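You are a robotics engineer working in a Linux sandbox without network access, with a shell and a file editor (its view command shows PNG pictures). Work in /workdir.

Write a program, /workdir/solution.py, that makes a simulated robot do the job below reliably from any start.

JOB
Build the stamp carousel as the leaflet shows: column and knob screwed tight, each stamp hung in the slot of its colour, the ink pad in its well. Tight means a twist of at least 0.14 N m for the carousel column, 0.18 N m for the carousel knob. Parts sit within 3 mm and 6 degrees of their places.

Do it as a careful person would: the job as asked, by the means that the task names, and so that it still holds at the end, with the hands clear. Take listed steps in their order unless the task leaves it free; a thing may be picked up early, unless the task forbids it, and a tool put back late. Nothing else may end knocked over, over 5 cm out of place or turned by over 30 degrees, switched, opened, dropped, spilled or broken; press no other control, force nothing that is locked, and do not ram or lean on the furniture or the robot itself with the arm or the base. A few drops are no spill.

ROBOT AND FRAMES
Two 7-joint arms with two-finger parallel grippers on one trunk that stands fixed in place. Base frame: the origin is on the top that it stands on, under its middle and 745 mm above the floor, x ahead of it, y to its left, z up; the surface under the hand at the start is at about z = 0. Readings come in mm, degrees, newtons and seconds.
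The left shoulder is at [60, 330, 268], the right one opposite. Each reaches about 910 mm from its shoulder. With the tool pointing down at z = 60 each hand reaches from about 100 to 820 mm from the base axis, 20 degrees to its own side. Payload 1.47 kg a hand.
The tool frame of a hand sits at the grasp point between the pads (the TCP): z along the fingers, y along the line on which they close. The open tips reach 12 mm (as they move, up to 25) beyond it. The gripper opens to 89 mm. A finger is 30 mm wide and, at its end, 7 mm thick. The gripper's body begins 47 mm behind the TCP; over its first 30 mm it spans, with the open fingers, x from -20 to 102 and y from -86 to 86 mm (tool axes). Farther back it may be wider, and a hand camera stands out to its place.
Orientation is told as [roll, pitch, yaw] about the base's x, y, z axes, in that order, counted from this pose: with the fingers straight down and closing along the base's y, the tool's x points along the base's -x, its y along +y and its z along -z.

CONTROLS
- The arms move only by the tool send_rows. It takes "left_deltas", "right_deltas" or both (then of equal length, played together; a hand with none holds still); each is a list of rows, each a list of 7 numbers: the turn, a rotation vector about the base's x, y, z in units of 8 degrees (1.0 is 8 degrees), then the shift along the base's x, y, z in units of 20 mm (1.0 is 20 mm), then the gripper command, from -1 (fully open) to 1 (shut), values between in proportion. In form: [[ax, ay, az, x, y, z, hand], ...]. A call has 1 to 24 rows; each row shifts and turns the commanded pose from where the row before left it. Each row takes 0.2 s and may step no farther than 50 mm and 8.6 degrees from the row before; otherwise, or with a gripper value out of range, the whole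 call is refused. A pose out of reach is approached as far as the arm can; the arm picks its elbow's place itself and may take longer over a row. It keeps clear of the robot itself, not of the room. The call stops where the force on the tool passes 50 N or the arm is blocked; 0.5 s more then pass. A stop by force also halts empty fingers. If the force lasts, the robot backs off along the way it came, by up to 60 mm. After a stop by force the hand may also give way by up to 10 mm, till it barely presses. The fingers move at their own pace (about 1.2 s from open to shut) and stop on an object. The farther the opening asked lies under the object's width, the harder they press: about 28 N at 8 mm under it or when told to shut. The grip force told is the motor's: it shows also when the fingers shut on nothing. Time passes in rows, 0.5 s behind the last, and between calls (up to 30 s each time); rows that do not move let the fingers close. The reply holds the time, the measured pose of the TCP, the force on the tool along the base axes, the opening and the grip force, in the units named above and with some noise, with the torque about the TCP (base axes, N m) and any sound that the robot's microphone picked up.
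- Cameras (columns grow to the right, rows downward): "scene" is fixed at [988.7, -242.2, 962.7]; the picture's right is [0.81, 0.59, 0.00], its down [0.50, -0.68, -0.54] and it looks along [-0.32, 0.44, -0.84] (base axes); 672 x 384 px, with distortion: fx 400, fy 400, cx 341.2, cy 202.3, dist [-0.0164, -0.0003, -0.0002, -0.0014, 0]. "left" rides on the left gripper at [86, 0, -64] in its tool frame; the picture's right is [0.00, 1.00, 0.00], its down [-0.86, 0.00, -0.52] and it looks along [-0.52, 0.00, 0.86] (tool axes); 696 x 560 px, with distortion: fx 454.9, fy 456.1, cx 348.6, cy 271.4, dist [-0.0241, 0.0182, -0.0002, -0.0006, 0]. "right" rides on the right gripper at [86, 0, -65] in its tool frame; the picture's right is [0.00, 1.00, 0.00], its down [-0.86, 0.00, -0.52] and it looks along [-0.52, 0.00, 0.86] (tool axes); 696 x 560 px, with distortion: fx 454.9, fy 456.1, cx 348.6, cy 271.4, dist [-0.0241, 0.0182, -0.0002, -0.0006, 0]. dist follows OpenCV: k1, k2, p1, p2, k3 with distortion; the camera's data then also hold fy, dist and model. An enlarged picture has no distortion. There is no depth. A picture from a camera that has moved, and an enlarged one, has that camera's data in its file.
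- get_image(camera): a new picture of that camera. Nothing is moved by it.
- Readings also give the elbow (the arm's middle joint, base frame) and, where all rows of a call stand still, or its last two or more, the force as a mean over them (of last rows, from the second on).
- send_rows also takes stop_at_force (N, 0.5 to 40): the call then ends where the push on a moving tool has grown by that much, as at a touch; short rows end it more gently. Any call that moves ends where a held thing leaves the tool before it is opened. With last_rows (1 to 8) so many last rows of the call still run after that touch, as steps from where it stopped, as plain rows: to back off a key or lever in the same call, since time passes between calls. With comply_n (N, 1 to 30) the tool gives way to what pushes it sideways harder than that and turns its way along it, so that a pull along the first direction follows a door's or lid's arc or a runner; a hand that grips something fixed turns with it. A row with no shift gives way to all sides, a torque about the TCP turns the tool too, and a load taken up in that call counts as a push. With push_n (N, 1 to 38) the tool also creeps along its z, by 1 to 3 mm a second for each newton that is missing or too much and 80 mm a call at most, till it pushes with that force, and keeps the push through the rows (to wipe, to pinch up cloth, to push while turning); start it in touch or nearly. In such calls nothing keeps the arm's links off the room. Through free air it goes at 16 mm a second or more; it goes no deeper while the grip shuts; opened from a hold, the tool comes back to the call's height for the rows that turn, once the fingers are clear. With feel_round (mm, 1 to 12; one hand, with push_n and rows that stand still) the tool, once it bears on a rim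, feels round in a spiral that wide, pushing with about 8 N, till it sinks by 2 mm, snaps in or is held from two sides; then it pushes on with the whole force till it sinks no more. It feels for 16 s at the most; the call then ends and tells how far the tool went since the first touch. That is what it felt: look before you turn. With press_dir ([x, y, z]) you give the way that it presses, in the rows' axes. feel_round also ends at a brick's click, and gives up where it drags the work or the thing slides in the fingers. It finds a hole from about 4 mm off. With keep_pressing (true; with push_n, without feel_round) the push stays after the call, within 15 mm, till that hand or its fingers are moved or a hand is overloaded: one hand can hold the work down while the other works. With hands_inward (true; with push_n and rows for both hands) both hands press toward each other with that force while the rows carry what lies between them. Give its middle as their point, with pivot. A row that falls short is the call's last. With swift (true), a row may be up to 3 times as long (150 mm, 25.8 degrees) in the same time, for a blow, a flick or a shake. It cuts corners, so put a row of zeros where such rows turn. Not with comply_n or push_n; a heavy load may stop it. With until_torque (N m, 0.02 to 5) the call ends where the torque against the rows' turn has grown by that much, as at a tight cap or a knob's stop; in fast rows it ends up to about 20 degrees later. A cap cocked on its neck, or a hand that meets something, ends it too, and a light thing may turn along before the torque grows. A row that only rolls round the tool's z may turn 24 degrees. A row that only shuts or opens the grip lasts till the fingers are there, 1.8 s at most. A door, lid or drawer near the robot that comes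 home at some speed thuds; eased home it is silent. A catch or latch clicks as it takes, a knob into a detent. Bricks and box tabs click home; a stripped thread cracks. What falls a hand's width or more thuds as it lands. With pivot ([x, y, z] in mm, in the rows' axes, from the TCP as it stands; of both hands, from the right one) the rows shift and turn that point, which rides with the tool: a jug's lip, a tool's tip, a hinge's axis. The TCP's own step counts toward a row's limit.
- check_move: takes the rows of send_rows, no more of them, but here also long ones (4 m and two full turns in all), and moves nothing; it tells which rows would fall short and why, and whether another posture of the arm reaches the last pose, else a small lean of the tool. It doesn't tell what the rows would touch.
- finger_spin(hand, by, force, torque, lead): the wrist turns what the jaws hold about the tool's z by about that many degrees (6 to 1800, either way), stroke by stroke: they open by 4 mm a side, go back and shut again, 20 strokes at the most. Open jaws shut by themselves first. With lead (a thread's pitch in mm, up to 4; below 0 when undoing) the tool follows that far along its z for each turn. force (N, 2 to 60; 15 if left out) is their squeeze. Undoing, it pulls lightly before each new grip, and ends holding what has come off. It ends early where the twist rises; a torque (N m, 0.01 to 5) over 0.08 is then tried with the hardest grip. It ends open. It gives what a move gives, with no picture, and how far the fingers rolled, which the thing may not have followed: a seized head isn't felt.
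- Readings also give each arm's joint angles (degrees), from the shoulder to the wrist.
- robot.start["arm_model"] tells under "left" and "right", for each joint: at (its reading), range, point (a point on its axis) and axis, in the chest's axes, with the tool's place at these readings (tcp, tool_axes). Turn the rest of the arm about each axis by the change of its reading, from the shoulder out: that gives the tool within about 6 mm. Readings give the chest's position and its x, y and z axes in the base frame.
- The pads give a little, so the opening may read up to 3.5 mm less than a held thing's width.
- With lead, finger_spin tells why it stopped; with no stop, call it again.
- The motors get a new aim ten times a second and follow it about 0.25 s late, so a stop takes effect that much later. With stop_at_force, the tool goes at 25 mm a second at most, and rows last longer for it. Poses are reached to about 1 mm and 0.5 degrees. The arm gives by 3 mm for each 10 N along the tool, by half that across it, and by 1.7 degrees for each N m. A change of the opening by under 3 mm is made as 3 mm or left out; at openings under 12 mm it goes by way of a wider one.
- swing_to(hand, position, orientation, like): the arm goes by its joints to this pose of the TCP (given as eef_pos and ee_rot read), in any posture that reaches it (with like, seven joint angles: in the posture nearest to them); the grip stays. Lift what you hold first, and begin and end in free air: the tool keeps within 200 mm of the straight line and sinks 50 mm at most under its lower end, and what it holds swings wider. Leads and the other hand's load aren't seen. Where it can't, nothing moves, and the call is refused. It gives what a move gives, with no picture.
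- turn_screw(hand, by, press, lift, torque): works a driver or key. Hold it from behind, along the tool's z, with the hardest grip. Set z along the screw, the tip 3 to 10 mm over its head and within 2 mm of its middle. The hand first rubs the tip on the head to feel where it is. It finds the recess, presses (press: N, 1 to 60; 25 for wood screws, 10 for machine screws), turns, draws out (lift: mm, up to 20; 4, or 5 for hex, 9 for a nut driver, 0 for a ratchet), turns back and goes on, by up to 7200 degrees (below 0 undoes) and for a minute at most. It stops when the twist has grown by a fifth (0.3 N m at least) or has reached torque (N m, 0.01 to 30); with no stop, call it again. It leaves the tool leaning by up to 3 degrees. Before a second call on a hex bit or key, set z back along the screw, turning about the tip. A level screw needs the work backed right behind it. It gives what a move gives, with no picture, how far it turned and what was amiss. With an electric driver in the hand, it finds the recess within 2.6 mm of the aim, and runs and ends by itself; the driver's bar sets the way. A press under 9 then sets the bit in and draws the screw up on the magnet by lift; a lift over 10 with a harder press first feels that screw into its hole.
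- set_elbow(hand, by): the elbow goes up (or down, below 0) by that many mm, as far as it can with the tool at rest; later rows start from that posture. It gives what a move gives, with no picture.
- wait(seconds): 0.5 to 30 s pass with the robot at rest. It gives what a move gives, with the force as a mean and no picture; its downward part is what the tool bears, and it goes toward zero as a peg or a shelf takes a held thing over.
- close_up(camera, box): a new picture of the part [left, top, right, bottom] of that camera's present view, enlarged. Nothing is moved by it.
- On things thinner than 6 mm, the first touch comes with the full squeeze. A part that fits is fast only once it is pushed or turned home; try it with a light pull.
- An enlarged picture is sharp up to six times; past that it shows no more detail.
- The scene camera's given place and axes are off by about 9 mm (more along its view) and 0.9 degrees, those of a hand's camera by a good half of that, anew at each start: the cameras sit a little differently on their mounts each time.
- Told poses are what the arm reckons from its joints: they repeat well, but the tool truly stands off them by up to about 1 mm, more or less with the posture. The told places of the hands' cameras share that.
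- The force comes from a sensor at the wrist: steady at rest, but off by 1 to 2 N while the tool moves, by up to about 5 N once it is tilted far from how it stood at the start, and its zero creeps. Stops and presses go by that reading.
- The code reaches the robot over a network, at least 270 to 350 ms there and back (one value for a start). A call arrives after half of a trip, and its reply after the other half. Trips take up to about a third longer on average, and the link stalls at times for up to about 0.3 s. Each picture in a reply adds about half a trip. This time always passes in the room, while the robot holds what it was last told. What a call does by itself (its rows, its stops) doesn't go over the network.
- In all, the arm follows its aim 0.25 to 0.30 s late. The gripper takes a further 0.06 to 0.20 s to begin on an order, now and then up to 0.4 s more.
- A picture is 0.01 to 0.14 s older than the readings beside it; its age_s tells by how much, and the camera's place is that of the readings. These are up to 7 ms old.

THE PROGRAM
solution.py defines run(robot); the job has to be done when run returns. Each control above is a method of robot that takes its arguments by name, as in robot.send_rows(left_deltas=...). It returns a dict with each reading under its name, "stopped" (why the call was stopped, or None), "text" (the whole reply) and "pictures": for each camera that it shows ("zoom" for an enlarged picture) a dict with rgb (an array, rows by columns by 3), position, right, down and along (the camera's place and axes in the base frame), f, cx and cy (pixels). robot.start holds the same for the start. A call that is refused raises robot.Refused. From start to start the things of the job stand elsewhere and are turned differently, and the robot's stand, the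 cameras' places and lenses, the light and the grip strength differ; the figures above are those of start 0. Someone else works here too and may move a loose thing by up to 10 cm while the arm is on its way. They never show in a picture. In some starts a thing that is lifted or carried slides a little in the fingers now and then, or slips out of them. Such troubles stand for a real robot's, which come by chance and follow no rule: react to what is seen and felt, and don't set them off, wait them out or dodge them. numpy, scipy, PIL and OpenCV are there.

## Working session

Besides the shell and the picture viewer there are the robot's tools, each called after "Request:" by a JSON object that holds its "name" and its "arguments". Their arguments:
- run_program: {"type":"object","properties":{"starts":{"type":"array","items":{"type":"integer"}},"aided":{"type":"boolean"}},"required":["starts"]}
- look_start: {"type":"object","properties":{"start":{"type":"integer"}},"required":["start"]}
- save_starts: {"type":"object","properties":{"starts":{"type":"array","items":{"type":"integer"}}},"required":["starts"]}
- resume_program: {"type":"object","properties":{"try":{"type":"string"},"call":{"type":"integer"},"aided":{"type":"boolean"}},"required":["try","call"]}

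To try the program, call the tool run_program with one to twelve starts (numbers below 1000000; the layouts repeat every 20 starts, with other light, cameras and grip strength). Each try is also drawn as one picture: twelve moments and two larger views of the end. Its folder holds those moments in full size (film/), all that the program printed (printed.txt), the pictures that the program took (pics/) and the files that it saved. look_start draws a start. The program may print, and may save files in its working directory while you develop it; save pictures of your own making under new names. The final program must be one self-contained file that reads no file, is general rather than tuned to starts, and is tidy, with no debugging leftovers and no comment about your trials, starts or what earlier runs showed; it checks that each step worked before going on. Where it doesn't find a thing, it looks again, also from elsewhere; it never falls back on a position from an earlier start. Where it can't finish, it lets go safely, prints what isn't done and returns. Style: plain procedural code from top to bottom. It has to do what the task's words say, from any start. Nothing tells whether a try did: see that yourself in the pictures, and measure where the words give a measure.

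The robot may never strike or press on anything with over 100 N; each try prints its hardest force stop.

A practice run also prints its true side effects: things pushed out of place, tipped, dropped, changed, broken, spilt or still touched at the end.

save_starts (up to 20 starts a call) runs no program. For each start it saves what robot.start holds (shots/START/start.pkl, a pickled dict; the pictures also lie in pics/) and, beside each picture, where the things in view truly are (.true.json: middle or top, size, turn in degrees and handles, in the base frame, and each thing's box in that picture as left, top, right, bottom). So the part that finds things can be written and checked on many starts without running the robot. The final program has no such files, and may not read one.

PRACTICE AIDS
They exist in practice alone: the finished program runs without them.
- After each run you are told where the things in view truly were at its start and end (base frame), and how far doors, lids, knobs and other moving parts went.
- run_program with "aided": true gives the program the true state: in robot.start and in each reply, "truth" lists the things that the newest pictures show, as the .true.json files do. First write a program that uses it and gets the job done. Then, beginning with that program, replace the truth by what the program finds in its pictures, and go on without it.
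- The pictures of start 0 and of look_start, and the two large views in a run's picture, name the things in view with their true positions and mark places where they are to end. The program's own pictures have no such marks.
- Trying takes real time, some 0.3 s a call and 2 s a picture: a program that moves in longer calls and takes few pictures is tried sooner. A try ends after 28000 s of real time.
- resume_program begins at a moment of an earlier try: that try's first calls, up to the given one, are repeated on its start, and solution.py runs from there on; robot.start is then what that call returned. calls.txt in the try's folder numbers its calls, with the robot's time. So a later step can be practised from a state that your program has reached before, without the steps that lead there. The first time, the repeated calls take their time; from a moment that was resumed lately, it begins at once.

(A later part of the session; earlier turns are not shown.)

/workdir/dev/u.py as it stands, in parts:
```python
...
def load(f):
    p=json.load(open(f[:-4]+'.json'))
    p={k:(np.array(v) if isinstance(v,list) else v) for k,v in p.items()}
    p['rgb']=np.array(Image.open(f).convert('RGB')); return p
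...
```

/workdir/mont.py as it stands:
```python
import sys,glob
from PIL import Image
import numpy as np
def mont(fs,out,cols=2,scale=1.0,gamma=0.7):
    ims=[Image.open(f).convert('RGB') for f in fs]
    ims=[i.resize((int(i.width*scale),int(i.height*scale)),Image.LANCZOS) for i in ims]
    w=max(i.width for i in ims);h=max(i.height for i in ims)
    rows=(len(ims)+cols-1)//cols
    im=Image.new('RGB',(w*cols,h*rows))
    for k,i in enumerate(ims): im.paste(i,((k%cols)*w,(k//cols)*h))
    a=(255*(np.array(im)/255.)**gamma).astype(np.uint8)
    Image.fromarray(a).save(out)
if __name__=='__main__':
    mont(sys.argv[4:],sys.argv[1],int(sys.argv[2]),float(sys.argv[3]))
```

```bash
cd /workdir && cat build.sh && cat dev/p1.py
```

```text
#!/bin/bash
cd /workdir
if [ "$1" = final ]; then cat dev/p[1-9].py | grep -v '#DBG' > solution.py
else cat dev/p[1-9].py $1 dev/wrap.py > solution.py; fi
cat dev/p[1-9].py dev/wrap.py > dev/lib.py
python3 -c "import ast;ast.parse(open('/workdir/solution.py').read())"
"""Builds the stamp carousel as its leaflet shows.

The left hand assembles; the right hand passes it the parts that lie beyond its reach.
Every part is found by matching a model of its shape to the hand cameras' pictures, is
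measured again in the fingers, and is checked in its place before the next step begins.
Lengths are in mm, angles in degrees, and poses in the robot's base frame.
"""
import cv2
import numpy as np
from scipy.spatial.transform import Rotation

# ---------------------------------------------------------------- the parts

# Round parts as stacked tubes (from height, to height, inner radius, outer radius).
TUBES = {
    "column": [(0, 49.6, 0, 10.8), (49.6, 102.6, 0, 5.8), (102.6, 118.6, 0, 2.8)],
    "ring": [(0, 8, 6.3, 15)],
    "wheel": [(6, 28, 6.3, 12)],
    "sleeve": [(0, 16, 6.3, 10)],
    "dish": [(0, 14, 25.8, 28.9), (0, 4, 3.35, 25.8)],
    "knob": [(0, 18, 3, 7), (18, 31, 0, 13.7)],
    "stamp": [(0, 13, 0, 14), (13, 38, 0, 4.5), (38, 58.8, 0, 11)],
}
COLOURS = ["yellow", "green", "teal", "blue", "purple", "pink", "red", "orange"]  # round the wheel
BASE_HALF, BASE_TOP = np.array([130.0, 85.0]), 18.0
STUD, STUD_TOP = np.array([-45.0, 0.0]), 32.0
WELL, WELL_HALF = np.array([85.0, -20.0]), np.array([26.1, 39.1])
PAD_HALF, PAD_TOP = np.array([25.5, 38.5]), 20.0
WHEEL_RADIUS, PLATE_TOP, HANG_RADIUS = 75.0, 6.0, 58.0
BOARD_TOP = 8.0

# ---------------------------------------------------------------- the robot

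UP = np.array([0.0, 0.0, 1.0])
TOOL_DOWN = np.diag([-1.0, 1.0, -1.0])
FULL_OPENING = 89.0
SHOULDER = {"left": np.array([60.0, 330.0, 268.0]), "right": np.array([60.0, -330.0, 268.0])}
ROLL_SIGN = {"left": 1.0, "right": -1.0}
UPPER_ARM, FOREARM, WRIST_OFFSET, WRIST_TO_TCP = 297.7, 351.2, 76.0, 246.5

state = {}  # the robot, its newest readings, the cameras' corrections and the jaws' commands
things = {}  # name -> what is known of that thing: kind, pos, rot


class Trouble(Exception):
    """A step did not go as meant; it is looked at again and repeated."""


# ---------------------------------------------------------------- geometry

def unit(v):
    return v / (np.linalg.norm(v, axis=-1, keepdims=True) + 1e-12)


def flat(v):
    return np.array([v[0], v[1], 0.0])


def turn(vector):
    return Rotation.from_rotvec(vector, degrees=True).as_matrix()


def turn_vector(rot):
    return Rotation.from_matrix(rot).as_rotvec(degrees=True)


def heading(angle):
    return np.array([np.cos(np.radians(angle)), np.sin(np.radians(angle)), 0.0])


def bearing(v):
    return np.degrees(np.arctan2(v[1], v[0]))


def wrap(angle):
    return (angle + 180.0) % 360.0 - 180.0


def angle_between(a, b):
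    return np.degrees(np.arctan2(np.linalg.norm(np.cross(a, b)), a @ b))


def swing(a, b):
    """The rotation vector of the shortest turn from direction a to direction b."""
    axis = np.cross(a, b)
    if np.linalg.norm(axis) < 1e-9:
        axis = np.cross(a, [0.6, 0.8, 0.0])
    return unit(axis) * angle_between(a, b)


def tool_rot(yaw, lean=(0.0, 0.0, 0.0)):
    return turn(lean) @ turn(UP * yaw) @ TOOL_DOWN


def yaw_and_lean(rot):
    lean = swing(-UP, rot[:, 2])
    return bearing((turn(lean).T @ rot @ TOOL_DOWN)[:, 0]), lean


def new_thing(kind, pos, rot, colour=None):
    return {"kind": kind, "pos": np.array(pos, float), "rot": np.array(rot, float), "colour": colour}


def on_axis(thing, height):
    return thing["pos"] + thing["rot"][:, 2] * height


def tilt_of(thing):
    return angle_between(thing["rot"][:, 2], UP)


def tip_length(opening):
    """How far the fingertips stand beyond the TCP at this opening."""
    return 25.0 - 13.0 * (max(opening - 15.0, 0.0) / 74.0) ** 2.5


def posture(hand, pos, rot):
    """Estimates the arm's posture at this pose, elbow up; None if it is out of reach."""
    along = rot[:, 2]
    out = unit(flat(pos - SHOULDER[hand]))
    for _ in range(5):
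        out = unit(out - (out @ along) * along)
        wrist = pos - WRIST_TO_TCP * along - WRIST_OFFSET * out
        line = wrist - SHOULDER[hand]
        span = np.clip(np.linalg.norm(line), 150.0, UPPER_ARM + FOREARM - 0.1)
        rise = np.arcsin(unit(line)[2]) + np.arccos(
            (UPPER_ARM ** 2 + span ** 2 - FOREARM ** 2) / (2 * UPPER_ARM * span))
        ahead = unit(flat(line))
        elbow = SHOULDER[hand] + UPPER_ARM * (np.cos(rise) * ahead + np.sin(rise) * UP)
        out = forearm = turn(np.cross(UP, ahead) * 12.75) @ unit(wrist - elbow)
    if span > UPPER_ARM + FOREARM - 14.0:
        return None
    return {"elbow": elbow, "wrist": wrist, "bearing": bearing(ahead),
            "stoop": 79.8 - np.degrees(rise), "bend": angle_between(forearm, along),
            "roll": np.degrees(np.arctan2(forearm @ rot[:, 1], forearm @ rot[:, 0]))}


# ---------------------------------------------------------------- moving

def order(name, **arguments):
    reply = getattr(state["robot"], name)(**arguments)
    if "left_eef_pos" in reply:
        state["readings"] = reply
    return reply


def reading(hand, name):
    return np.array(state["readings"][f"{hand}_{name}"], float)


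def tool_pose(hand):
    rot = Rotation.from_euler("xyz", reading(hand, "ee_rot"), degrees=True).as_matrix()
    return reading(hand, "eef_pos"), rot @ TOOL_DOWN


def send(hand, steps, **options):
    """Plays (turn, shift) steps, and returns the last reply; a stop ends them."""
    rows = [[*(np.array(t) / 8.0).tolist(), *(np.array(s) / 20.0).tolist(), state["jaws"][hand]]
            for t, s in steps]
    for first in range(0, len(rows), 24):
        reply = order("send_rows", **{f"{hand}_deltas": rows[first:first + 24]}, **options)
        if reply["stopped"]:
            break
    return reply


def stand_still(hand, rows, **options):
    return send(hand, [(np.zeros(3), np.zeros(3))] * rows, **options)


def shift(hand, vector, step=20.0, **options):
    count = max(1, int(np.ceil(np.linalg.norm(vector) / step)))
    return send(hand, [(np.zeros(3), np.array(vector) / count)] * count, **options)


def move(hand, pos, rot, via=(), step=40.0):
    """Goes through the points in via to a pose, turning the way that the wrist allows."""
    start, start_rot = tool_pose(hand)
    (yaw, lean), (end_yaw, end_lean) = yaw_and_lean(start_rot), yaw_and_lean(rot)
    sweep, end = wrap(end_yaw - yaw), posture(hand, pos, rot)
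    if end:
        roll = end["roll"] - ROLL_SIGN[hand] * reading(hand, "joint angles")[6]
        sweep = roll + wrap(sweep - roll)
    corners = np.array([start, *via, pos], float)
    lengths = np.r_[0.0, np.cumsum(np.linalg.norm(np.diff(corners, axis=0), axis=1) + 1e-6)]
    count = int(np.ceil(max(lengths[-1] / step, (abs(sweep) + np.linalg.norm(end_lean - lean)) / 8.0)))
    steps, last, last_rot = [], start, start_rot
    for f in np.arange(1, count + 1) / count:
        point = np.array([np.interp(f * lengths[-1], lengths, c) for c in corners.T])
        point_rot = tool_rot(yaw + f * sweep, lean + f * (end_lean - lean))
        steps.append((turn_vector(point_rot @ last_rot.T), point - last))
        last, last_rot = point, point_rot
    reply = send(hand, steps)
    here, here_rot = tool_pose(hand)
    note("move", hand, pos, "err", here - pos, "j", reading(hand, "joint angles"), "est", end and [end["stoop"], end["bend"], end["roll"]])  #DBG
    if reply["stopped"]:
        raise Trouble(reply["stopped"])
    if np.linalg.norm(here - pos) > 6.0 or np.linalg.norm(turn_vector(here_rot @ rot.T)) > 3.0:
        raise Trouble(f"the {hand} arm fell short")


def set_jaws(hand, opening):
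    """Asks for this opening, and returns the one that the fingers came to."""
    state["jaws"][hand] = float(np.clip(1.0 - 2.0 * opening / FULL_OPENING, -1.0, 1.0))
    stand_still(hand, 1)
    return float(reading(hand, "opening"))


def raise_elbow(hand):
    """A high elbow keeps the upper arm off the leaflet and the wrist within its range."""
    if abs(reading(hand, "joint angles")[2]) > 14.0:
        order("set_elbow", hand=hand, by=120)
```

```bash
cd /workdir && cat dev/p2.py dev/p9.py dev/wrap.py dev/e5.py; ls runs; ls runs/008_start1 runs/008_start1/pics | head -100
```

```text
# ---------------------------------------------------------------- pictures

CAMERA_ON_TOOL = np.array([86.0, 0.0, -64.0])
WOOD = np.array([150.0, 120.0, 80.0])  # pictures are balanced so that the table shows this colour


def make_view(hand, picture):
    """A picture without distortion, with what is needed to project into it."""
    lens = np.array([[picture["f"], 0.0, picture["cx"]],
                     [0.0, picture.get("fy", picture["f"]), picture["cy"]], [0.0, 0.0, 1.0]])
    rgb = picture["rgb"].astype(np.float32)
    if picture.get("dist") is not None:
        maps = cv2.initUndistortRectifyMap(lens, np.array(picture["dist"], float), None, lens,
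                                           rgb.shape[1::-1], cv2.CV_32FC1)
        rgb = cv2.remap(rgb, *maps, cv2.INTER_LINEAR, borderMode=cv2.BORDER_REPLICATE)
        state["lens"] = lens, rgb.shape[1::-1]
    if hand not in state["gain"]:
        state["gain"][hand] = white_balance(rgb)
    return {"hand": hand, "rgb": rgb * state["gain"][hand], "lens": lens,
            "place": np.array(picture["position"], float),
            "axes": np.array([picture["right"], picture["down"], picture["along"]], float),
            "tool": tool_pose(hand), "opening": float(reading(hand, "opening"))}


def white_balance(rgb):
    """The gains that give the wood, which fills most of the picture, its usual colour."""
    pixels = cv2.blur(rgb[:rgb.shape[0] * 3 // 5], (5, 5))[::4, ::4].reshape(-1, 3) + 1.0
    pixels = pixels[pixels.sum(1) > np.percentile(pixels.sum(1), 55)]
    return (WOOD / np.median(pixels, axis=0)).astype(np.float32)


def camera_of(view):
    """The camera's place and axes, corrected for how it sits on its mount."""
    offset, twist = np.split(state["mount"][view["hand"]], 2)
    return view["place"] + offset @ view["axes"], turn(twist).T @ view["axes"]


def project(view, points):
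    place, axes = camera_of(view)
    seen = (points - place) @ axes.T @ view["lens"].T
    return seen[..., :2] / np.maximum(seen[..., 2:], 1.0)


def sight_line(view, pixel):
    place, axes = camera_of(view)
    return place, unit(np.linalg.solve(view["lens"], [*pixel, 1.0]) @ axes)


def point_at_height(view, pixel, height):
    place, direction = sight_line(view, pixel)
    return place + direction * (height - place[2]) / min(direction[2], -0.05)


def pixel_size(view, point):
    place, axes = camera_of(view)
    return max((point - place) @ axes[2], 20.0) / view["lens"][0, 0]


def in_picture(view, pixels, margin=3.0):
    return ((pixels >= margin) & (pixels < np.array(view["rgb"].shape[1::-1]) - 1 - margin)).all(-1)


def look(hand, point=None, half=None):
    """Takes a picture with the hand's camera, enlarged round a point if one is given."""
    if point is not None:
        pos, rot = tool_pose(hand)
        lens, size = state["lens"]
        now = {"hand": hand, "lens": lens, "place": pos + rot @ CAMERA_ON_TOOL,
               "axes": np.array([[0, 1, 0], [-0.8556, 0, -0.5176], [-0.5176, 0, 0.8556]]) @ rot.T}
        radius = np.clip(half / pixel_size(now, point), 47.0, None)
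        if radius < 0.45 * size[1]:
            middle = np.clip(project(now, point), radius, np.array(size) - radius)
            box = [int(v) for v in (*(middle - radius), *(middle + radius))]
            return make_view(hand, order("close_up", camera=hand, box=box)["pictures"]["zoom"])
    return make_view(hand, order("get_image", camera=hand)["pictures"][hand])


# ---------------------------------------------------------------- the parts' edges

def rectangle(middle, half):
    return middle + half * np.array([[-1, -1], [1, -1], [1, 1], [-1, 1]])


def polygon_edges(corners, height, spacing, eye=None):
    """Points and directions along a level polygon; with an eye, only on its sides that face away."""
    points, directions = [np.zeros((0, 3))], [np.zeros((0, 3))]
    for a, b in zip(corners, np.roll(corners, -1, axis=0)):
        side = flat(b - a)
        if eye is None or np.cross(side, flat(eye[:2] - a))[2] > 0:
            count = max(2, int(np.linalg.norm(side) / spacing))
            points.append([*a, height] + np.linspace(0, 1, count + 2)[1:-1, None] * side)
            directions.append(np.tile(unit(side), (count, 1)))
    return np.vstack(points), np.vstack(directions)


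def tube_edges(tubes, eye, spacing):
    """Points and directions along the rims and the side outlines of stacked tubes."""
    points, directions = [], []
    rims = {(z, r) for low, high, inner, outer in tubes for z in (low, high) for r in (inner, outer)}
    for height, radius in sorted(rims):
        if radius > 0:
            angles = np.linspace(0, 2 * np.pi, max(16, int(6.3 * radius / spacing)), endpoint=False)
            x, y = np.cos(angles), np.sin(angles)
            points.append(np.c_[radius * x, radius * y, np.full(len(x), height)])
            directions.append(np.c_[-y, x, 0 * x])
    steep = np.hypot(*eye[:2]) / np.linalg.norm(eye)
    for low, high, _, radius in tubes:
        heights = np.linspace(low, high, max(2, int(steep * (high - low) / spacing)) + 2)[1:-1]
        spread = np.degrees(np.arccos(min(radius / (np.hypot(*eye[:2]) + 1e-6), 1.0)))
        for side in (-spread, spread):
            points.append(radius * heading(bearing(eye) + side) + heights[:, None] * UP)
            directions.append(np.tile(UP, (len(heights), 1)))
    return np.vstack(points), np.vstack(directions)


def wheel_patch(slot):
    corners = np.array([[19.8, -6.7], [44.4, -15.3], [44.4, 15.3], [19.8, 6.7]])
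    return corners @ turn(UP * 45.0 * slot)[:2, :2].T


def hidden_by(thing, points, eye):
    """Which points a round thing hides from the eye."""
    start = (points - thing["pos"]) @ thing["rot"]
    ray = unit(eye - points) @ thing["rot"]
    hidden = np.zeros(len(points), bool)
    reach = np.r_[np.arange(0.5, 6.0, 0.7), np.arange(6.0, 110.0, 2.0)]
    samples = start[:, None] + ray[:, None] * reach[:, None]
    radius, height = np.hypot(samples[..., 0], samples[..., 1]), samples[..., 2]
    for low, high, inner, outer in TUBES.get(thing["kind"], []):
        hidden |= ((height > low + 0.03) & (height < high - 0.03)
                   & (radius >= inner * 1.003) & (radius < outer - 0.03)).any(1)
    return hidden


def hidden_by_fingers(view, points):
    pos, rot = view["tool"]
    ends = (points - pos) @ rot
    samples = ends[:, None] + (CAMERA_ON_TOOL - ends)[:, None] * np.linspace(0, 1, 70)[:, None]
    return ((np.abs(samples[..., 0]) < 17.0) & (samples[..., 2] < tip_length(view["opening"]) + 1.5)
            & (np.abs(np.abs(samples[..., 1]) - view["opening"] / 2 - 20.0) < 20.0)).any(1)


def visible_edges(thing, view, spacing, blockers=()):
    """Points on the thing's edges that the view should show, and their directions."""
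    place = camera_of(view)[0]
    eye = (place - thing["pos"]) @ thing["rot"]
    if thing["kind"] == "base":
        edges = [polygon_edges(rectangle(0, BASE_HALF), BASE_TOP, 4 * spacing, eye),
                 polygon_edges(rectangle(WELL, WELL_HALF), BASE_TOP, 4 * spacing)]
    elif thing["kind"] == "pad":
        edges = [polygon_edges(rectangle(0, np.array([18.0, 29.0])), PAD_TOP, 2 * spacing)]
    else:
        edges = [tube_edges(TUBES[thing["kind"]], eye, spacing)]
    if thing["kind"] == "wheel":
        edges += [polygon_edges(wheel_patch(slot), PLATE_TOP, 3 * spacing) for slot in range(8)]
    points, directions = (np.vstack(part) @ thing["rot"].T for part in zip(*edges))
    points += thing["pos"]
    hidden = hidden_by_fingers(view, points) | ~in_picture(view, project(view, points))
    for blocker in (thing, *blockers):
        hidden |= hidden_by(blocker, points, place)
    return points[~hidden], directions[~hidden]


def edge_normals(view, points, directions):
    pixels = project(view, points)
    along = unit(project(view, points + 0.1 * directions) - pixels)
    return pixels, along[:, ::-1] * [-1.0, 1.0]


# ---------------------------------------------------------------- fitting a model to pictures

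def nearest_edges(view, pixels, normals, reach):
    """How far along its normal each pixel has an edge (pixels), and how clear that is (0 to 1)."""
    step = 0.5 if reach <= 5 else 1.0 if reach <= 14 else 2.0
    if step not in view:
        view[step] = cv2.GaussianBlur(view["rgb"], (0, 0), 0.4 + step)
    offsets = step * np.arange(-int(reach / step) - 3, int(reach / step) + 4)
    profile = 0.0
    for side in (-3 * step, 0.0, 3 * step):
        grid = (pixels + side * normals[:, ::-1] * [1, -1])[:, None] + offsets[:, None] * normals[:, None]
        profile = profile + cv2.remap(view[step], grid.astype(np.float32), None, cv2.INTER_LINEAR,
                                      borderMode=cv2.BORDER_REPLICATE) / 3.0
    slope = np.linalg.norm(profile[:, 4:] - profile[:, :-4], axis=2)
    slope /= 0.5 + profile[:, 2:-2].mean(2) / 200.0
    offsets = offsets[2:-2]
    left, middle, right = slope[:, :-2], slope[:, 1:-1], slope[:, 2:]
    merit = np.sqrt(middle) * ((middle >= left) & (middle > right))
    best = np.argmax(merit * np.exp(-(offsets[1:-1] / reach) ** 2), axis=1)
    a, b, c, merit = (v[np.arange(len(best)), best] for v in (left, middle, right, merit))
    fine = np.clip(0.5 * (a - c) / np.minimum(a - 2 * b + c, -1e-6), -0.5, 0.5)
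    return offsets[1:-1][best] + fine * step, np.clip((merit ** 2 - 4.0) / 12.0, 0.0, 1.0)


def fit(thing, views, reaches, pos_spread, rot_spread, frame=np.eye(3), blockers=(), calibrate=None):
    """Moves the model onto the edges in the views; returns it with the share of edges that match.

    The edges are sought ever nearer (reaches, mm). The spreads tell how far the thing may lie
    from the given pose, along the axes of frame. With calibrate, that hand's camera is fitted too.
    """
    first, thing = thing, dict(thing)
    spread = np.r_[np.ones(3) * pos_spread, np.ones(3) * rot_spread, 6.0, 6.0, 12.0, 0.7, 0.7, 0.7]
    free = 12 if calibrate else 6
    for reach in np.repeat(reaches, 2):
        rows, misses, weights, matched = [], [], [], [np.zeros(0)]
        for view in views:
            size = pixel_size(view, thing["pos"])
            points, directions = visible_edges(thing, view, 1.3, blockers)
            if len(points) < 5:
                continue
            pixels, normals = edge_normals(view, points, directions)
            span = max(reach / size, 1.5)
            miss, clear = nearest_edges(view, pixels, normals, span)
            place, axes = camera_of(view)
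            seen = (points - place) @ axes.T
            pull = np.c_[normals, -(normals * seen[:, :2]).sum(1) / seen[:, 2]]
            pull *= view["lens"][0, 0] / seen[:, 2:]
            own = float(view["hand"] == calibrate)
            rows.append(np.c_[pull @ axes @ frame,
                              np.radians(np.cross(points - thing["pos"], pull @ axes)) @ frame,
                              -own * pull, -own * np.radians(np.cross(seen, pull))][:, :free])
            misses.append(miss)
            weights.append(clear / (1.0 + (miss / (0.4 * span)) ** 2) / (1.0 + 0.3 * span) ** 2)
            matched.append((clear > 0.2) & (np.abs(miss) < max(1.0, 0.5 / size)))
        if not rows:
            return thing, 0.0
        rows, misses, weights = np.vstack(rows), np.concatenate(misses), np.concatenate(weights)
        away = np.r_[(thing["pos"] - first["pos"]) @ frame, turn_vector(thing["rot"] @ first["rot"].T) @ frame,
                     state["mount"].get(calibrate, np.zeros(6))][:free]
        prior = 1.0 / spread[:free] ** 2
        change = np.linalg.solve(rows.T * weights @ rows + np.diag(prior), rows.T * weights @ misses - prior * away)
        thing["pos"] = thing["pos"] + frame @ change[:3]
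        thing["rot"] = turn(frame @ change[3:6]) @ thing["rot"]
        if calibrate:
            state["mount"][calibrate] = state["mount"][calibrate] + change[6:]
    return thing, float(np.concatenate(matched).mean())


def begin(robot):
    things.clear()
    state.update(robot=robot, readings=robot.start, jaws={"left": -1.0, "right": -1.0}, gain={},
                 mount={"left": np.zeros(6), "right": np.zeros(6)})


def run(robot):
    begin(robot)

# ---- development wrapper
import time as _time, pickle as _pickle, traceback as _tb
_out = [None]
def _fmt(a):
    if isinstance(a, (float, np.floating)): return '%.2f' % a
    if isinstance(a, np.ndarray): return '[' + ' '.join('%.1f' % x for x in a.ravel()) + ']'
    if isinstance(a, (list, tuple)): return '[' + ' '.join(_fmt(x) for x in a) + ']'
    if isinstance(a, dict) and 'kind' in a: return '<%s %s %s ax%s yaw%.1f>' % (a['kind'], a.get('colour') or '', _fmt(a['pos']), np.round(a['rot'][:, 2], 3), bearing(a['rot'][:, 0]))
    return str(a)
def note(*a):
    s = '%d %.0fs ' % (state.get('ncall', 0), state['readings']['time'] if 'readings' in state else 0) + ' '.join(_fmt(x) for x in a)
    if _out[0]: _out[0].write(s + '\n')
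    elif state.get('verbose'): print(s)
_order = order
def order(name, **k):
    r = _order(name, **k); state['ncall'] = state.get('ncall', 0) + 1
    rd = state['readings']
    state['log'].append((name, k, {a: b for a, b in rd.items() if a not in ('pictures', 'truth')}, r.get('truth'),
                         {c: {a: b for a, b in p.items() if a != 'rgb'} for c, p in r.get('pictures', {}).items()}))
    if r.get('truth'): state['truth'].update({t['name']: t for t in r['truth']})
    ex = [l for l in r['text'].split('\n') if not l.startswith(('left_', 'right_', 'chest', 'time', 'left joints', 'right joints', 'taken', 'stops so', 'hardest')) and 'times; it has' not in l]
    if ex: note('   >>', name, ' | '.join(ex)[:600])
    return r
def truth(n): return next(t for k, t in state['truth'].items() if n in k)
_run = run
def run(robot):
    _out[0] = open('out.txt', 'w', buffering=1); t = _time.time(); c = _time.process_time()
    state['log'] = []; state['ncall'] = 0; state['truth'] = {x['name']: x for x in robot.start.get('truth') or []}
    try:
        if 'main' in globals(): begin(robot); main()
        else: _run(robot)
    except Exception:
        note('CRASH', _tb.format_exc()); print(_tb.format_exc()[-300:])
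    note('real', _time.time() - t, 'cpu', _time.process_time() - c)
    _pickle.dump({'log': state['log'], 'mount': state.get('mount'), 'gain': state.get('gain'), 'things': things}, open('log.pkl', 'wb'))
def viewpose(point,yaw,height,side=0.0,slant=0.4):
    R=tool_rot(yaw); return np.array(point)+R@[-86+(height+64)*slant,side,-height],R
def main():
    L,Rr='left','right'
    for h in (L,Rr):
        p,R=tool_pose(h); move(h,[p[0],p[1],max(p[2],320)],R)
    move(Rr,np.array([520,-260,300.]),tool_rot(-270)); raise_elbow(Rr); look(Rr)
    w=np.array(truth('wheel')['centre'])
    for k,(H,s) in enumerate(((230,50),(170,-40),(230,-50))):
        move(Rr,*viewpose(w,bearing(w-SHOULDER[Rr])-50-125*k,H,s)); raise_elbow(Rr); look(Rr)
    move(Rr,np.array([430,-420,300.]),tool_rot(-200))
    move(L,np.array([540,340,330.]),tool_rot(-90)); raise_elbow(L); look(L)
    b=np.array(truth('carousel base')['centre'])
    for k in range(6):
        move(L,*viewpose(b,bearing(b-SHOULDER[L])-25-62*k,(270,190)[k%2],(60,60,-60,-60,60,-60)[k])); raise_elbow(L); look(L)
    for p,y in (((550,500,320),-270),((540,700,320),-90),((560,0,300),-90)):
        move(L,np.array(p,float),tool_rot(y)); raise_elbow(L); look(L)
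    T=state['truth']
    names=['column','ring','wheel','sleeve','dish','knob','pad tin']+[n for n in T if 'office' in n and T[n]['tilt']>20]+[n for n in T if 'office' in n and T[n]['tilt']<20][:1]
    for n in names:
        t=truth(n); c=np.array(t['centre']); a=bearing(c-SHOULDER[L])
        for y in (a-45,a-315) if np.linalg.norm(flat(c-SHOULDER[L]))>600 else (a-60,a-150):
            for slant in (0.5,0.6,0.7,0.8,1.0,1.2):
                p,R=viewpose(c,y,180-c[2],0,slant); q=posture(L,p,R)
                if q and q['stoop']<52: break
            else: continue
            move(L,p,R); raise_elbow(L); look(L,c,max(t['size'])/2+22); note('VIEW',n,slant)
002_start2
003_start2
004_start2
005_start2
006_start0
007_start0
008_start1
008_start10
008_start13
008_start16
008_start19
008_start2
008_start4
008_start8
runs/008_start1:
calls.txt
film
film.png
log.pkl
out.txt
pics
printed.txt
solution.py

runs/008_start1/pics:
000_left.json
000_left.png
000_right.json
000_right.png
000_scene.json
000_scene.png
006_right.json
006_right.png
010_right.json
010_right.png
013_right.json
013_right.png
015_right.json
015_right.png
020_left.json
020_left.png
024_left.json
024_left.png
028_left.json
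028_left.png
031_left.json
031_left.png
035_left.json
035_left.png
039_left.json
039_left.png
042_left.json
042_left.png
045_left.json
045_left.png
049_left.json
049_left.png
052_left.json
052_left.png
055_zoom.json
055_zoom.png
059_zoom.json
059_zoom.png
062_zoom.json
062_zoom.png
067_zoom.json
067_zoom.png
071_zoom.json
071_zoom.png
076_zoom.json
076_zoom.png
080_zoom.json
080_zoom.png
083_zoom.json
083_zoom.png
086_zoom.json
086_zoom.png
091_zoom.json
091_zoom.png
096_zoom.json
096_zoom.png
100_zoom.json
100_zoom.png
103_zoom.json
103_zoom.png
108_zoom.json
108_zoom.png
113_zoom.json
113_zoom.png
118_zoom.json
118_zoom.png
123_zoom.json
123_zoom.png
127_zoom.json
127_zoom.png
```

View /workdir/start0/pics/000_scene.png

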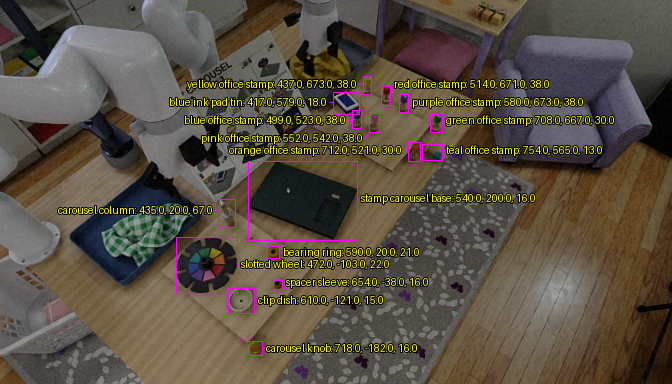

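```bash
cd /workdir && python3 mont.py v/a.png 4 0.6 runs/008_start10/pics/0[0-5]*_{right,left}.png && python3 mont.py v/b.png 6 0.4 runs/008_start10/pics/*zoom.png; cat shots/10/pics/*scene.true.json | python3 -c "
import json,sys
for t in json.load(sys.stdin): print({k:v for k,v in t.items() if k!='box'})" | head -30; ls shots/10 shots/10/pics
```

```text
shots/10:
pics
start.pkl

shots/10/pics:
000_left.json
000_left.png
000_left.true.json
000_right.json
000_right.png
000_right.true.json
000_scene.json
000_scene.png
000_scene.true.jsonTraceback (most recent call last):
  File "<string>", line 3, in <module>
    for t in json.load(sys.stdin): print({k:v for k,v in t.items() if k!='box'})
                                                         ^^^^^^^
AttributeError: 'str' object has no attribute 'items'
```

View /workdir/v/a.png

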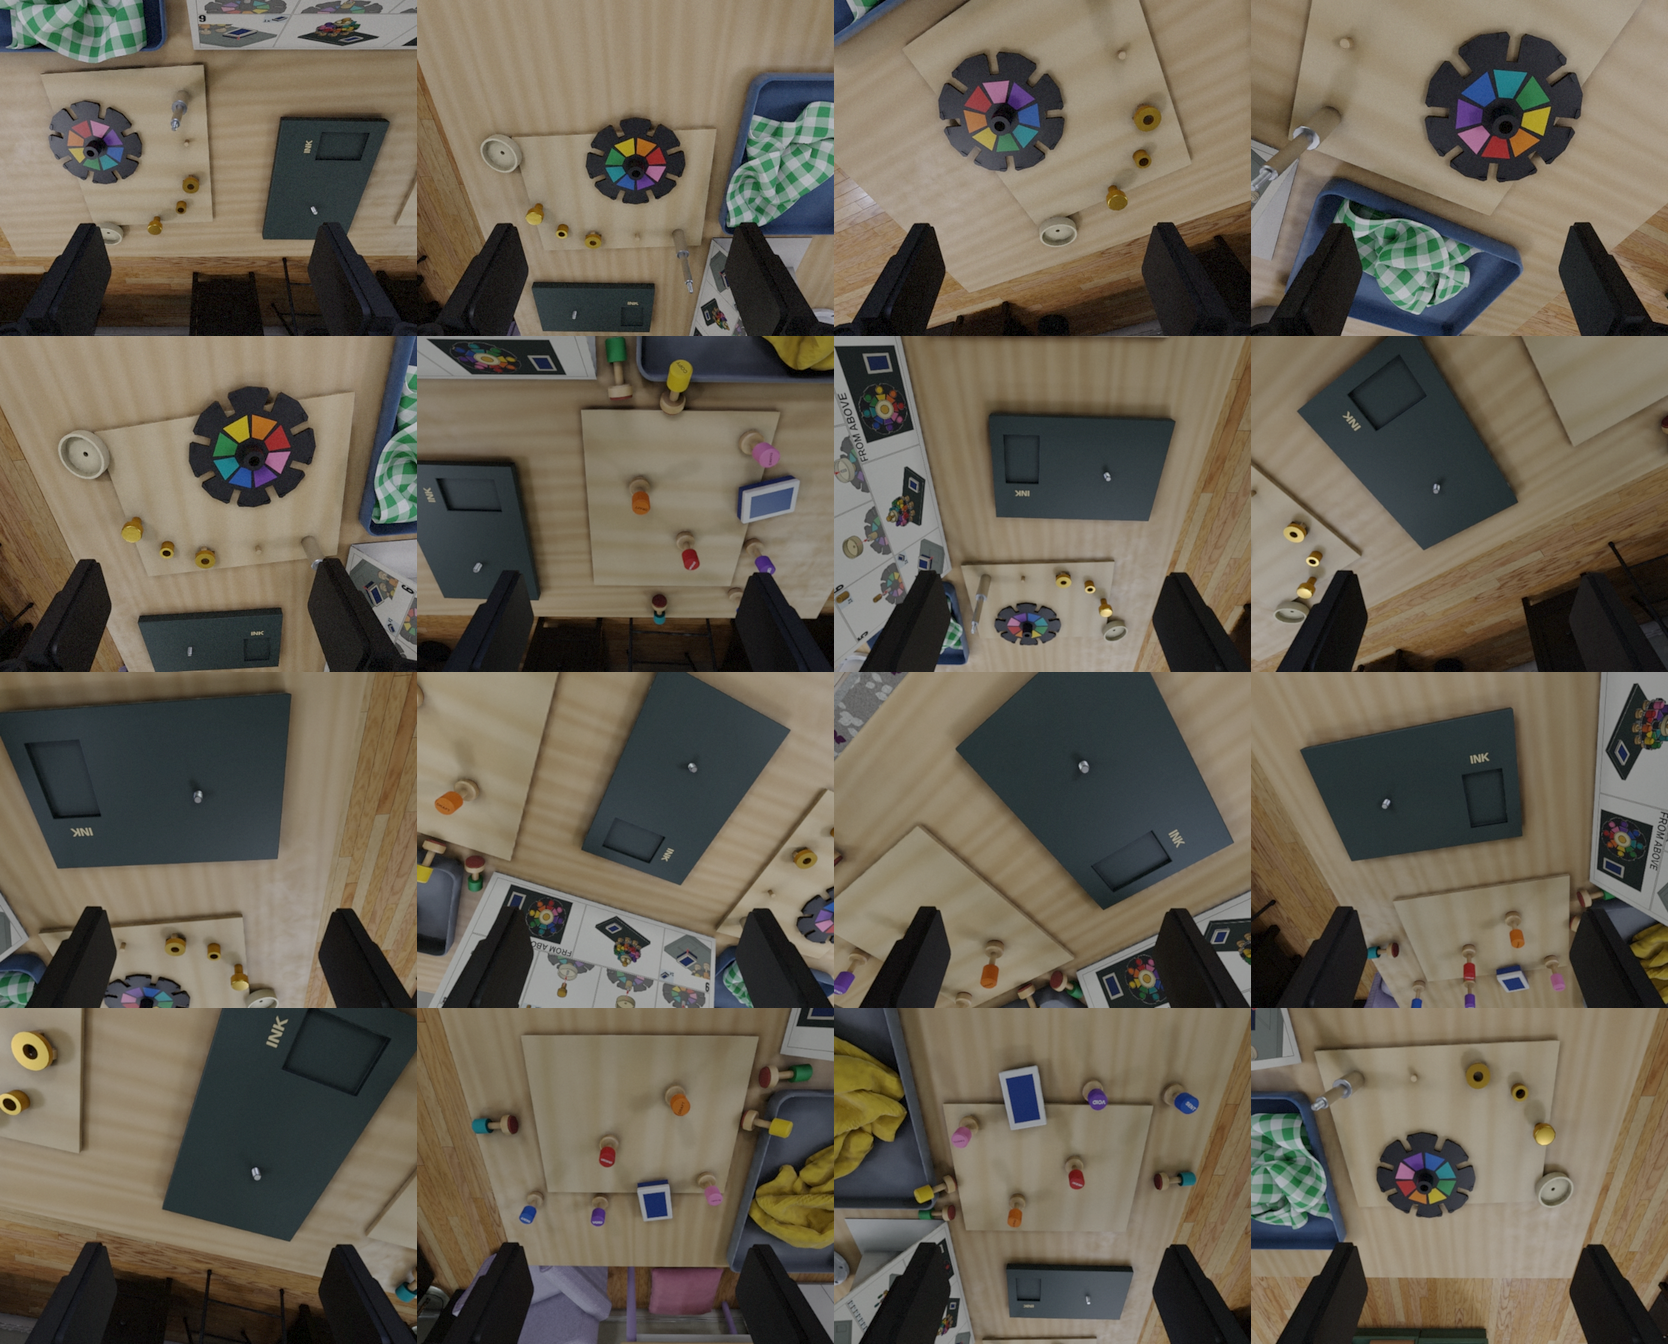

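View /workdir/v/b.png

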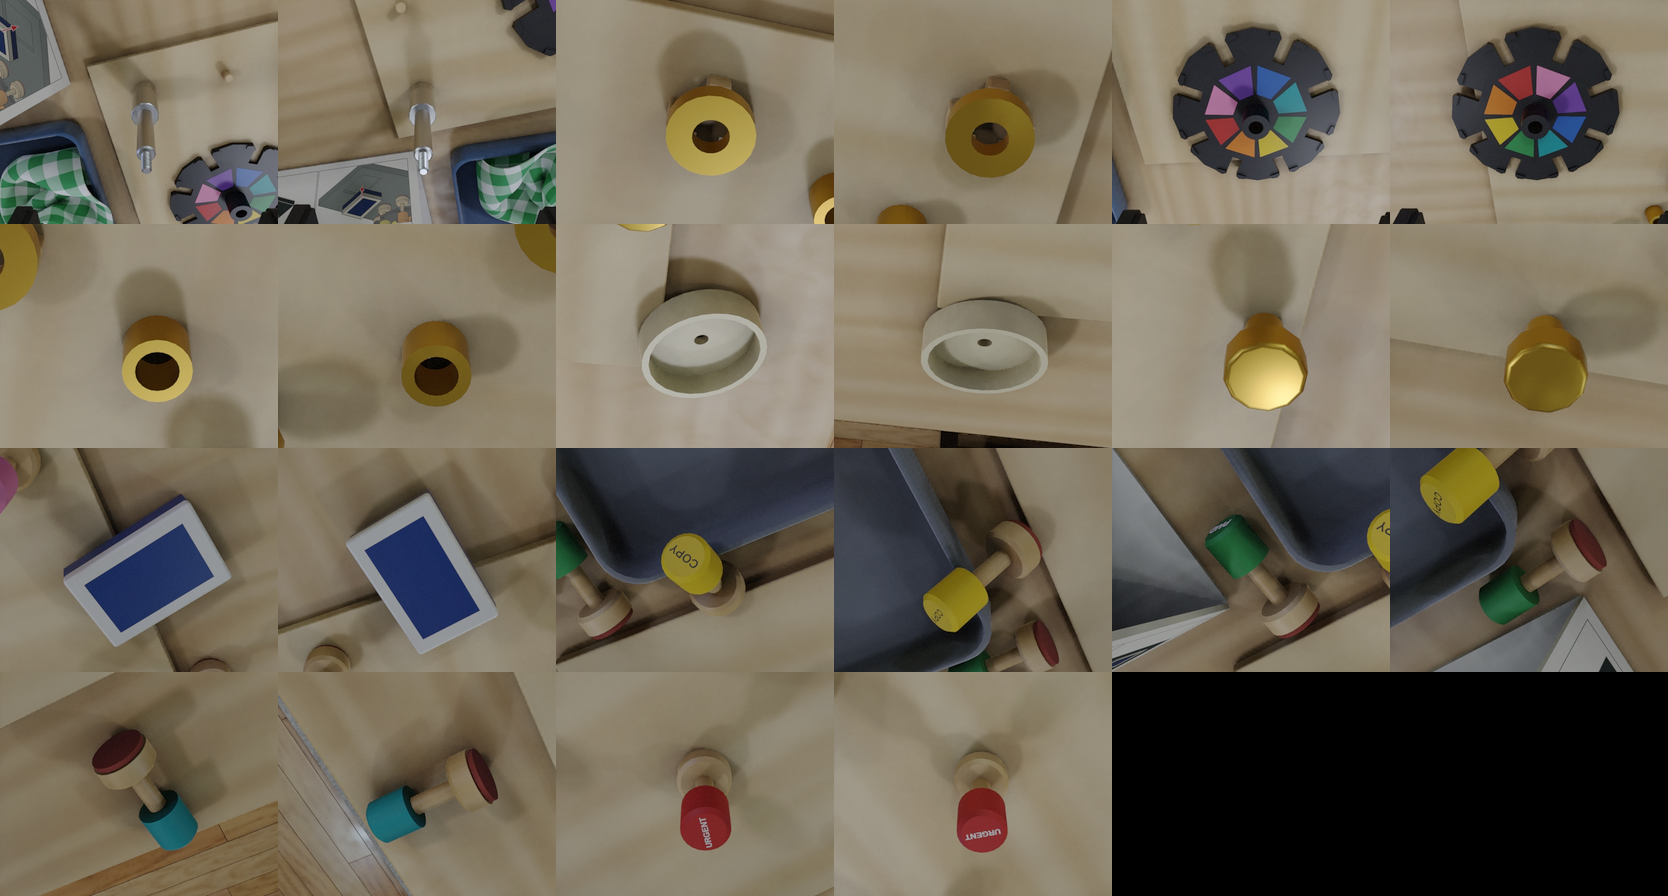

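```bash
cd /workdir && python3 -c "
import json
d=json.load(open('shots/10/pics/000_scene.true.json'))
print(d.keys())
for t in d['things']: print({k:v for k,v in t.items() if k!='box'})" | cut -c1-330
```

```text
dict_keys(['time_s', 'things'])
{'name': 'stamp carousel base', 'centre': [589.0, 253.0, 16.0], 'size': [260.0, 170.0, 32.0], 'yaw': 179.0, 'tilt': 0, 'foot_top_z': [0.0, 32.0]}
{'name': 'bearing ring', 'centre': [578.0, 23.0, 21.0], 'size': [30.0, 30.0, 8.0], 'yaw': 3.0, 'tilt': 0, 'foot_top_z': [17.0, 25.0]}
{'name': 'red office stamp', 'centre': [582.0, 581.0, 38.0], 'size': [28.0, 28.0, 60.0], 'yaw': 158.0, 'tilt': 0, 'foot_top_z': [8.0, 68.0]}
{'name': 'orange office stamp', 'centre': [490.0, 508.0, 38.0], 'size': [28.0, 28.0, 60.0], 'yaw': -105.0, 'tilt': 0, 'foot_top_z': [8.0, 68.0]}
{'name': 'yellow office stamp', 'centre': [362.0, 543.0, 30.0], 'size': [28.0, 28.0, 60.0], 'yaw': -137.0, 'tilt': 47, 'foot_top_z': [-5.0, 64.0]}
{'name': 'green office stamp', 'centre': [345.0, 480.0, 13.0], 'size': [28.0, 28.0, 60.0], 'yaw': -81.0, 'tilt': 94, 'foot_top_z': [-9.0, 34.0]}
{'name': 'teal office stamp', 'centre': [749.0, 553.0, 13.0], 'size': [28.0, 28.0, 60.0], 'yaw': 94.0, 'tilt': 94, 'foot_top_z': [-6.0, 31.0]}
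{'name': 'blue office stamp', 'centre': [714.0, 691.0, 30.0], 'size': [28.0, 28.0, 60.0], 'yaw': -35.0, 'tilt': 0, 'foot_top_z': [0.0, 60.0]}
{'name': 'purple office stamp', 'centre': [601.0, 695.0, 30.0], 'size': [28.0, 28.0, 60.0], 'yaw': -178.0, 'tilt': 0, 'foot_top_z': [0.0, 60.0]}
{'name': 'pink office stamp', 'centre': [426.0, 645.0, 38.0], 'size': [28.0, 28.0, 60.0], 'yaw': 11.0, 'tilt': 0, 'foot_top_z': [8.0, 68.0]}
{'name': 'slotted wheel', 'centre': [505.0, -132.0, 22.0], 'size': [150.0, 150.0, 28.0], 'yaw': -66.0, 'tilt': 0, 'foot_top_z': [8.0, 36.0]}
{'name': 'spacer sleeve', 'centre': [632.0, 3.0, 16.0], 'size': [20.0, 20.0, 16.0], 'yaw': -149.0, 'tilt': 0, 'foot_top_z': [8.0, 24.0]}
{'name': 'clip dish', 'centre': [707.0, -152.0, 12.0], 'size': [58.0, 58.0, 14.0], 'yaw': 68.0, 'tilt': 10, 'foot_top_z': [-2.0, 25.0]}
{'name': 'blue ink pad tin', 'centre': [507.0, 686.0, 16.0], 'size': [51.0, 77.0, 20.0], 'yaw': -170.0, 'tilt': 9, 'foot_top_z': [0.0, 33.0]}
{'name': 'carousel column', 'centre': [423.0, 16.0, 67.0], 'size': [22.0, 22.0, 119.0], 'yaw': 3.0, 'tilt': 0, 'foot_top_z': [8.0, 127.0]}
{'name': 'carousel knob', 'centre': [668.0, -48.0, 24.0], 'size': [28.0, 28.0, 32.0], 'yaw': 139.0, 'tilt': 0, 'foot_top_z': [8.0, 40.0]}
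```

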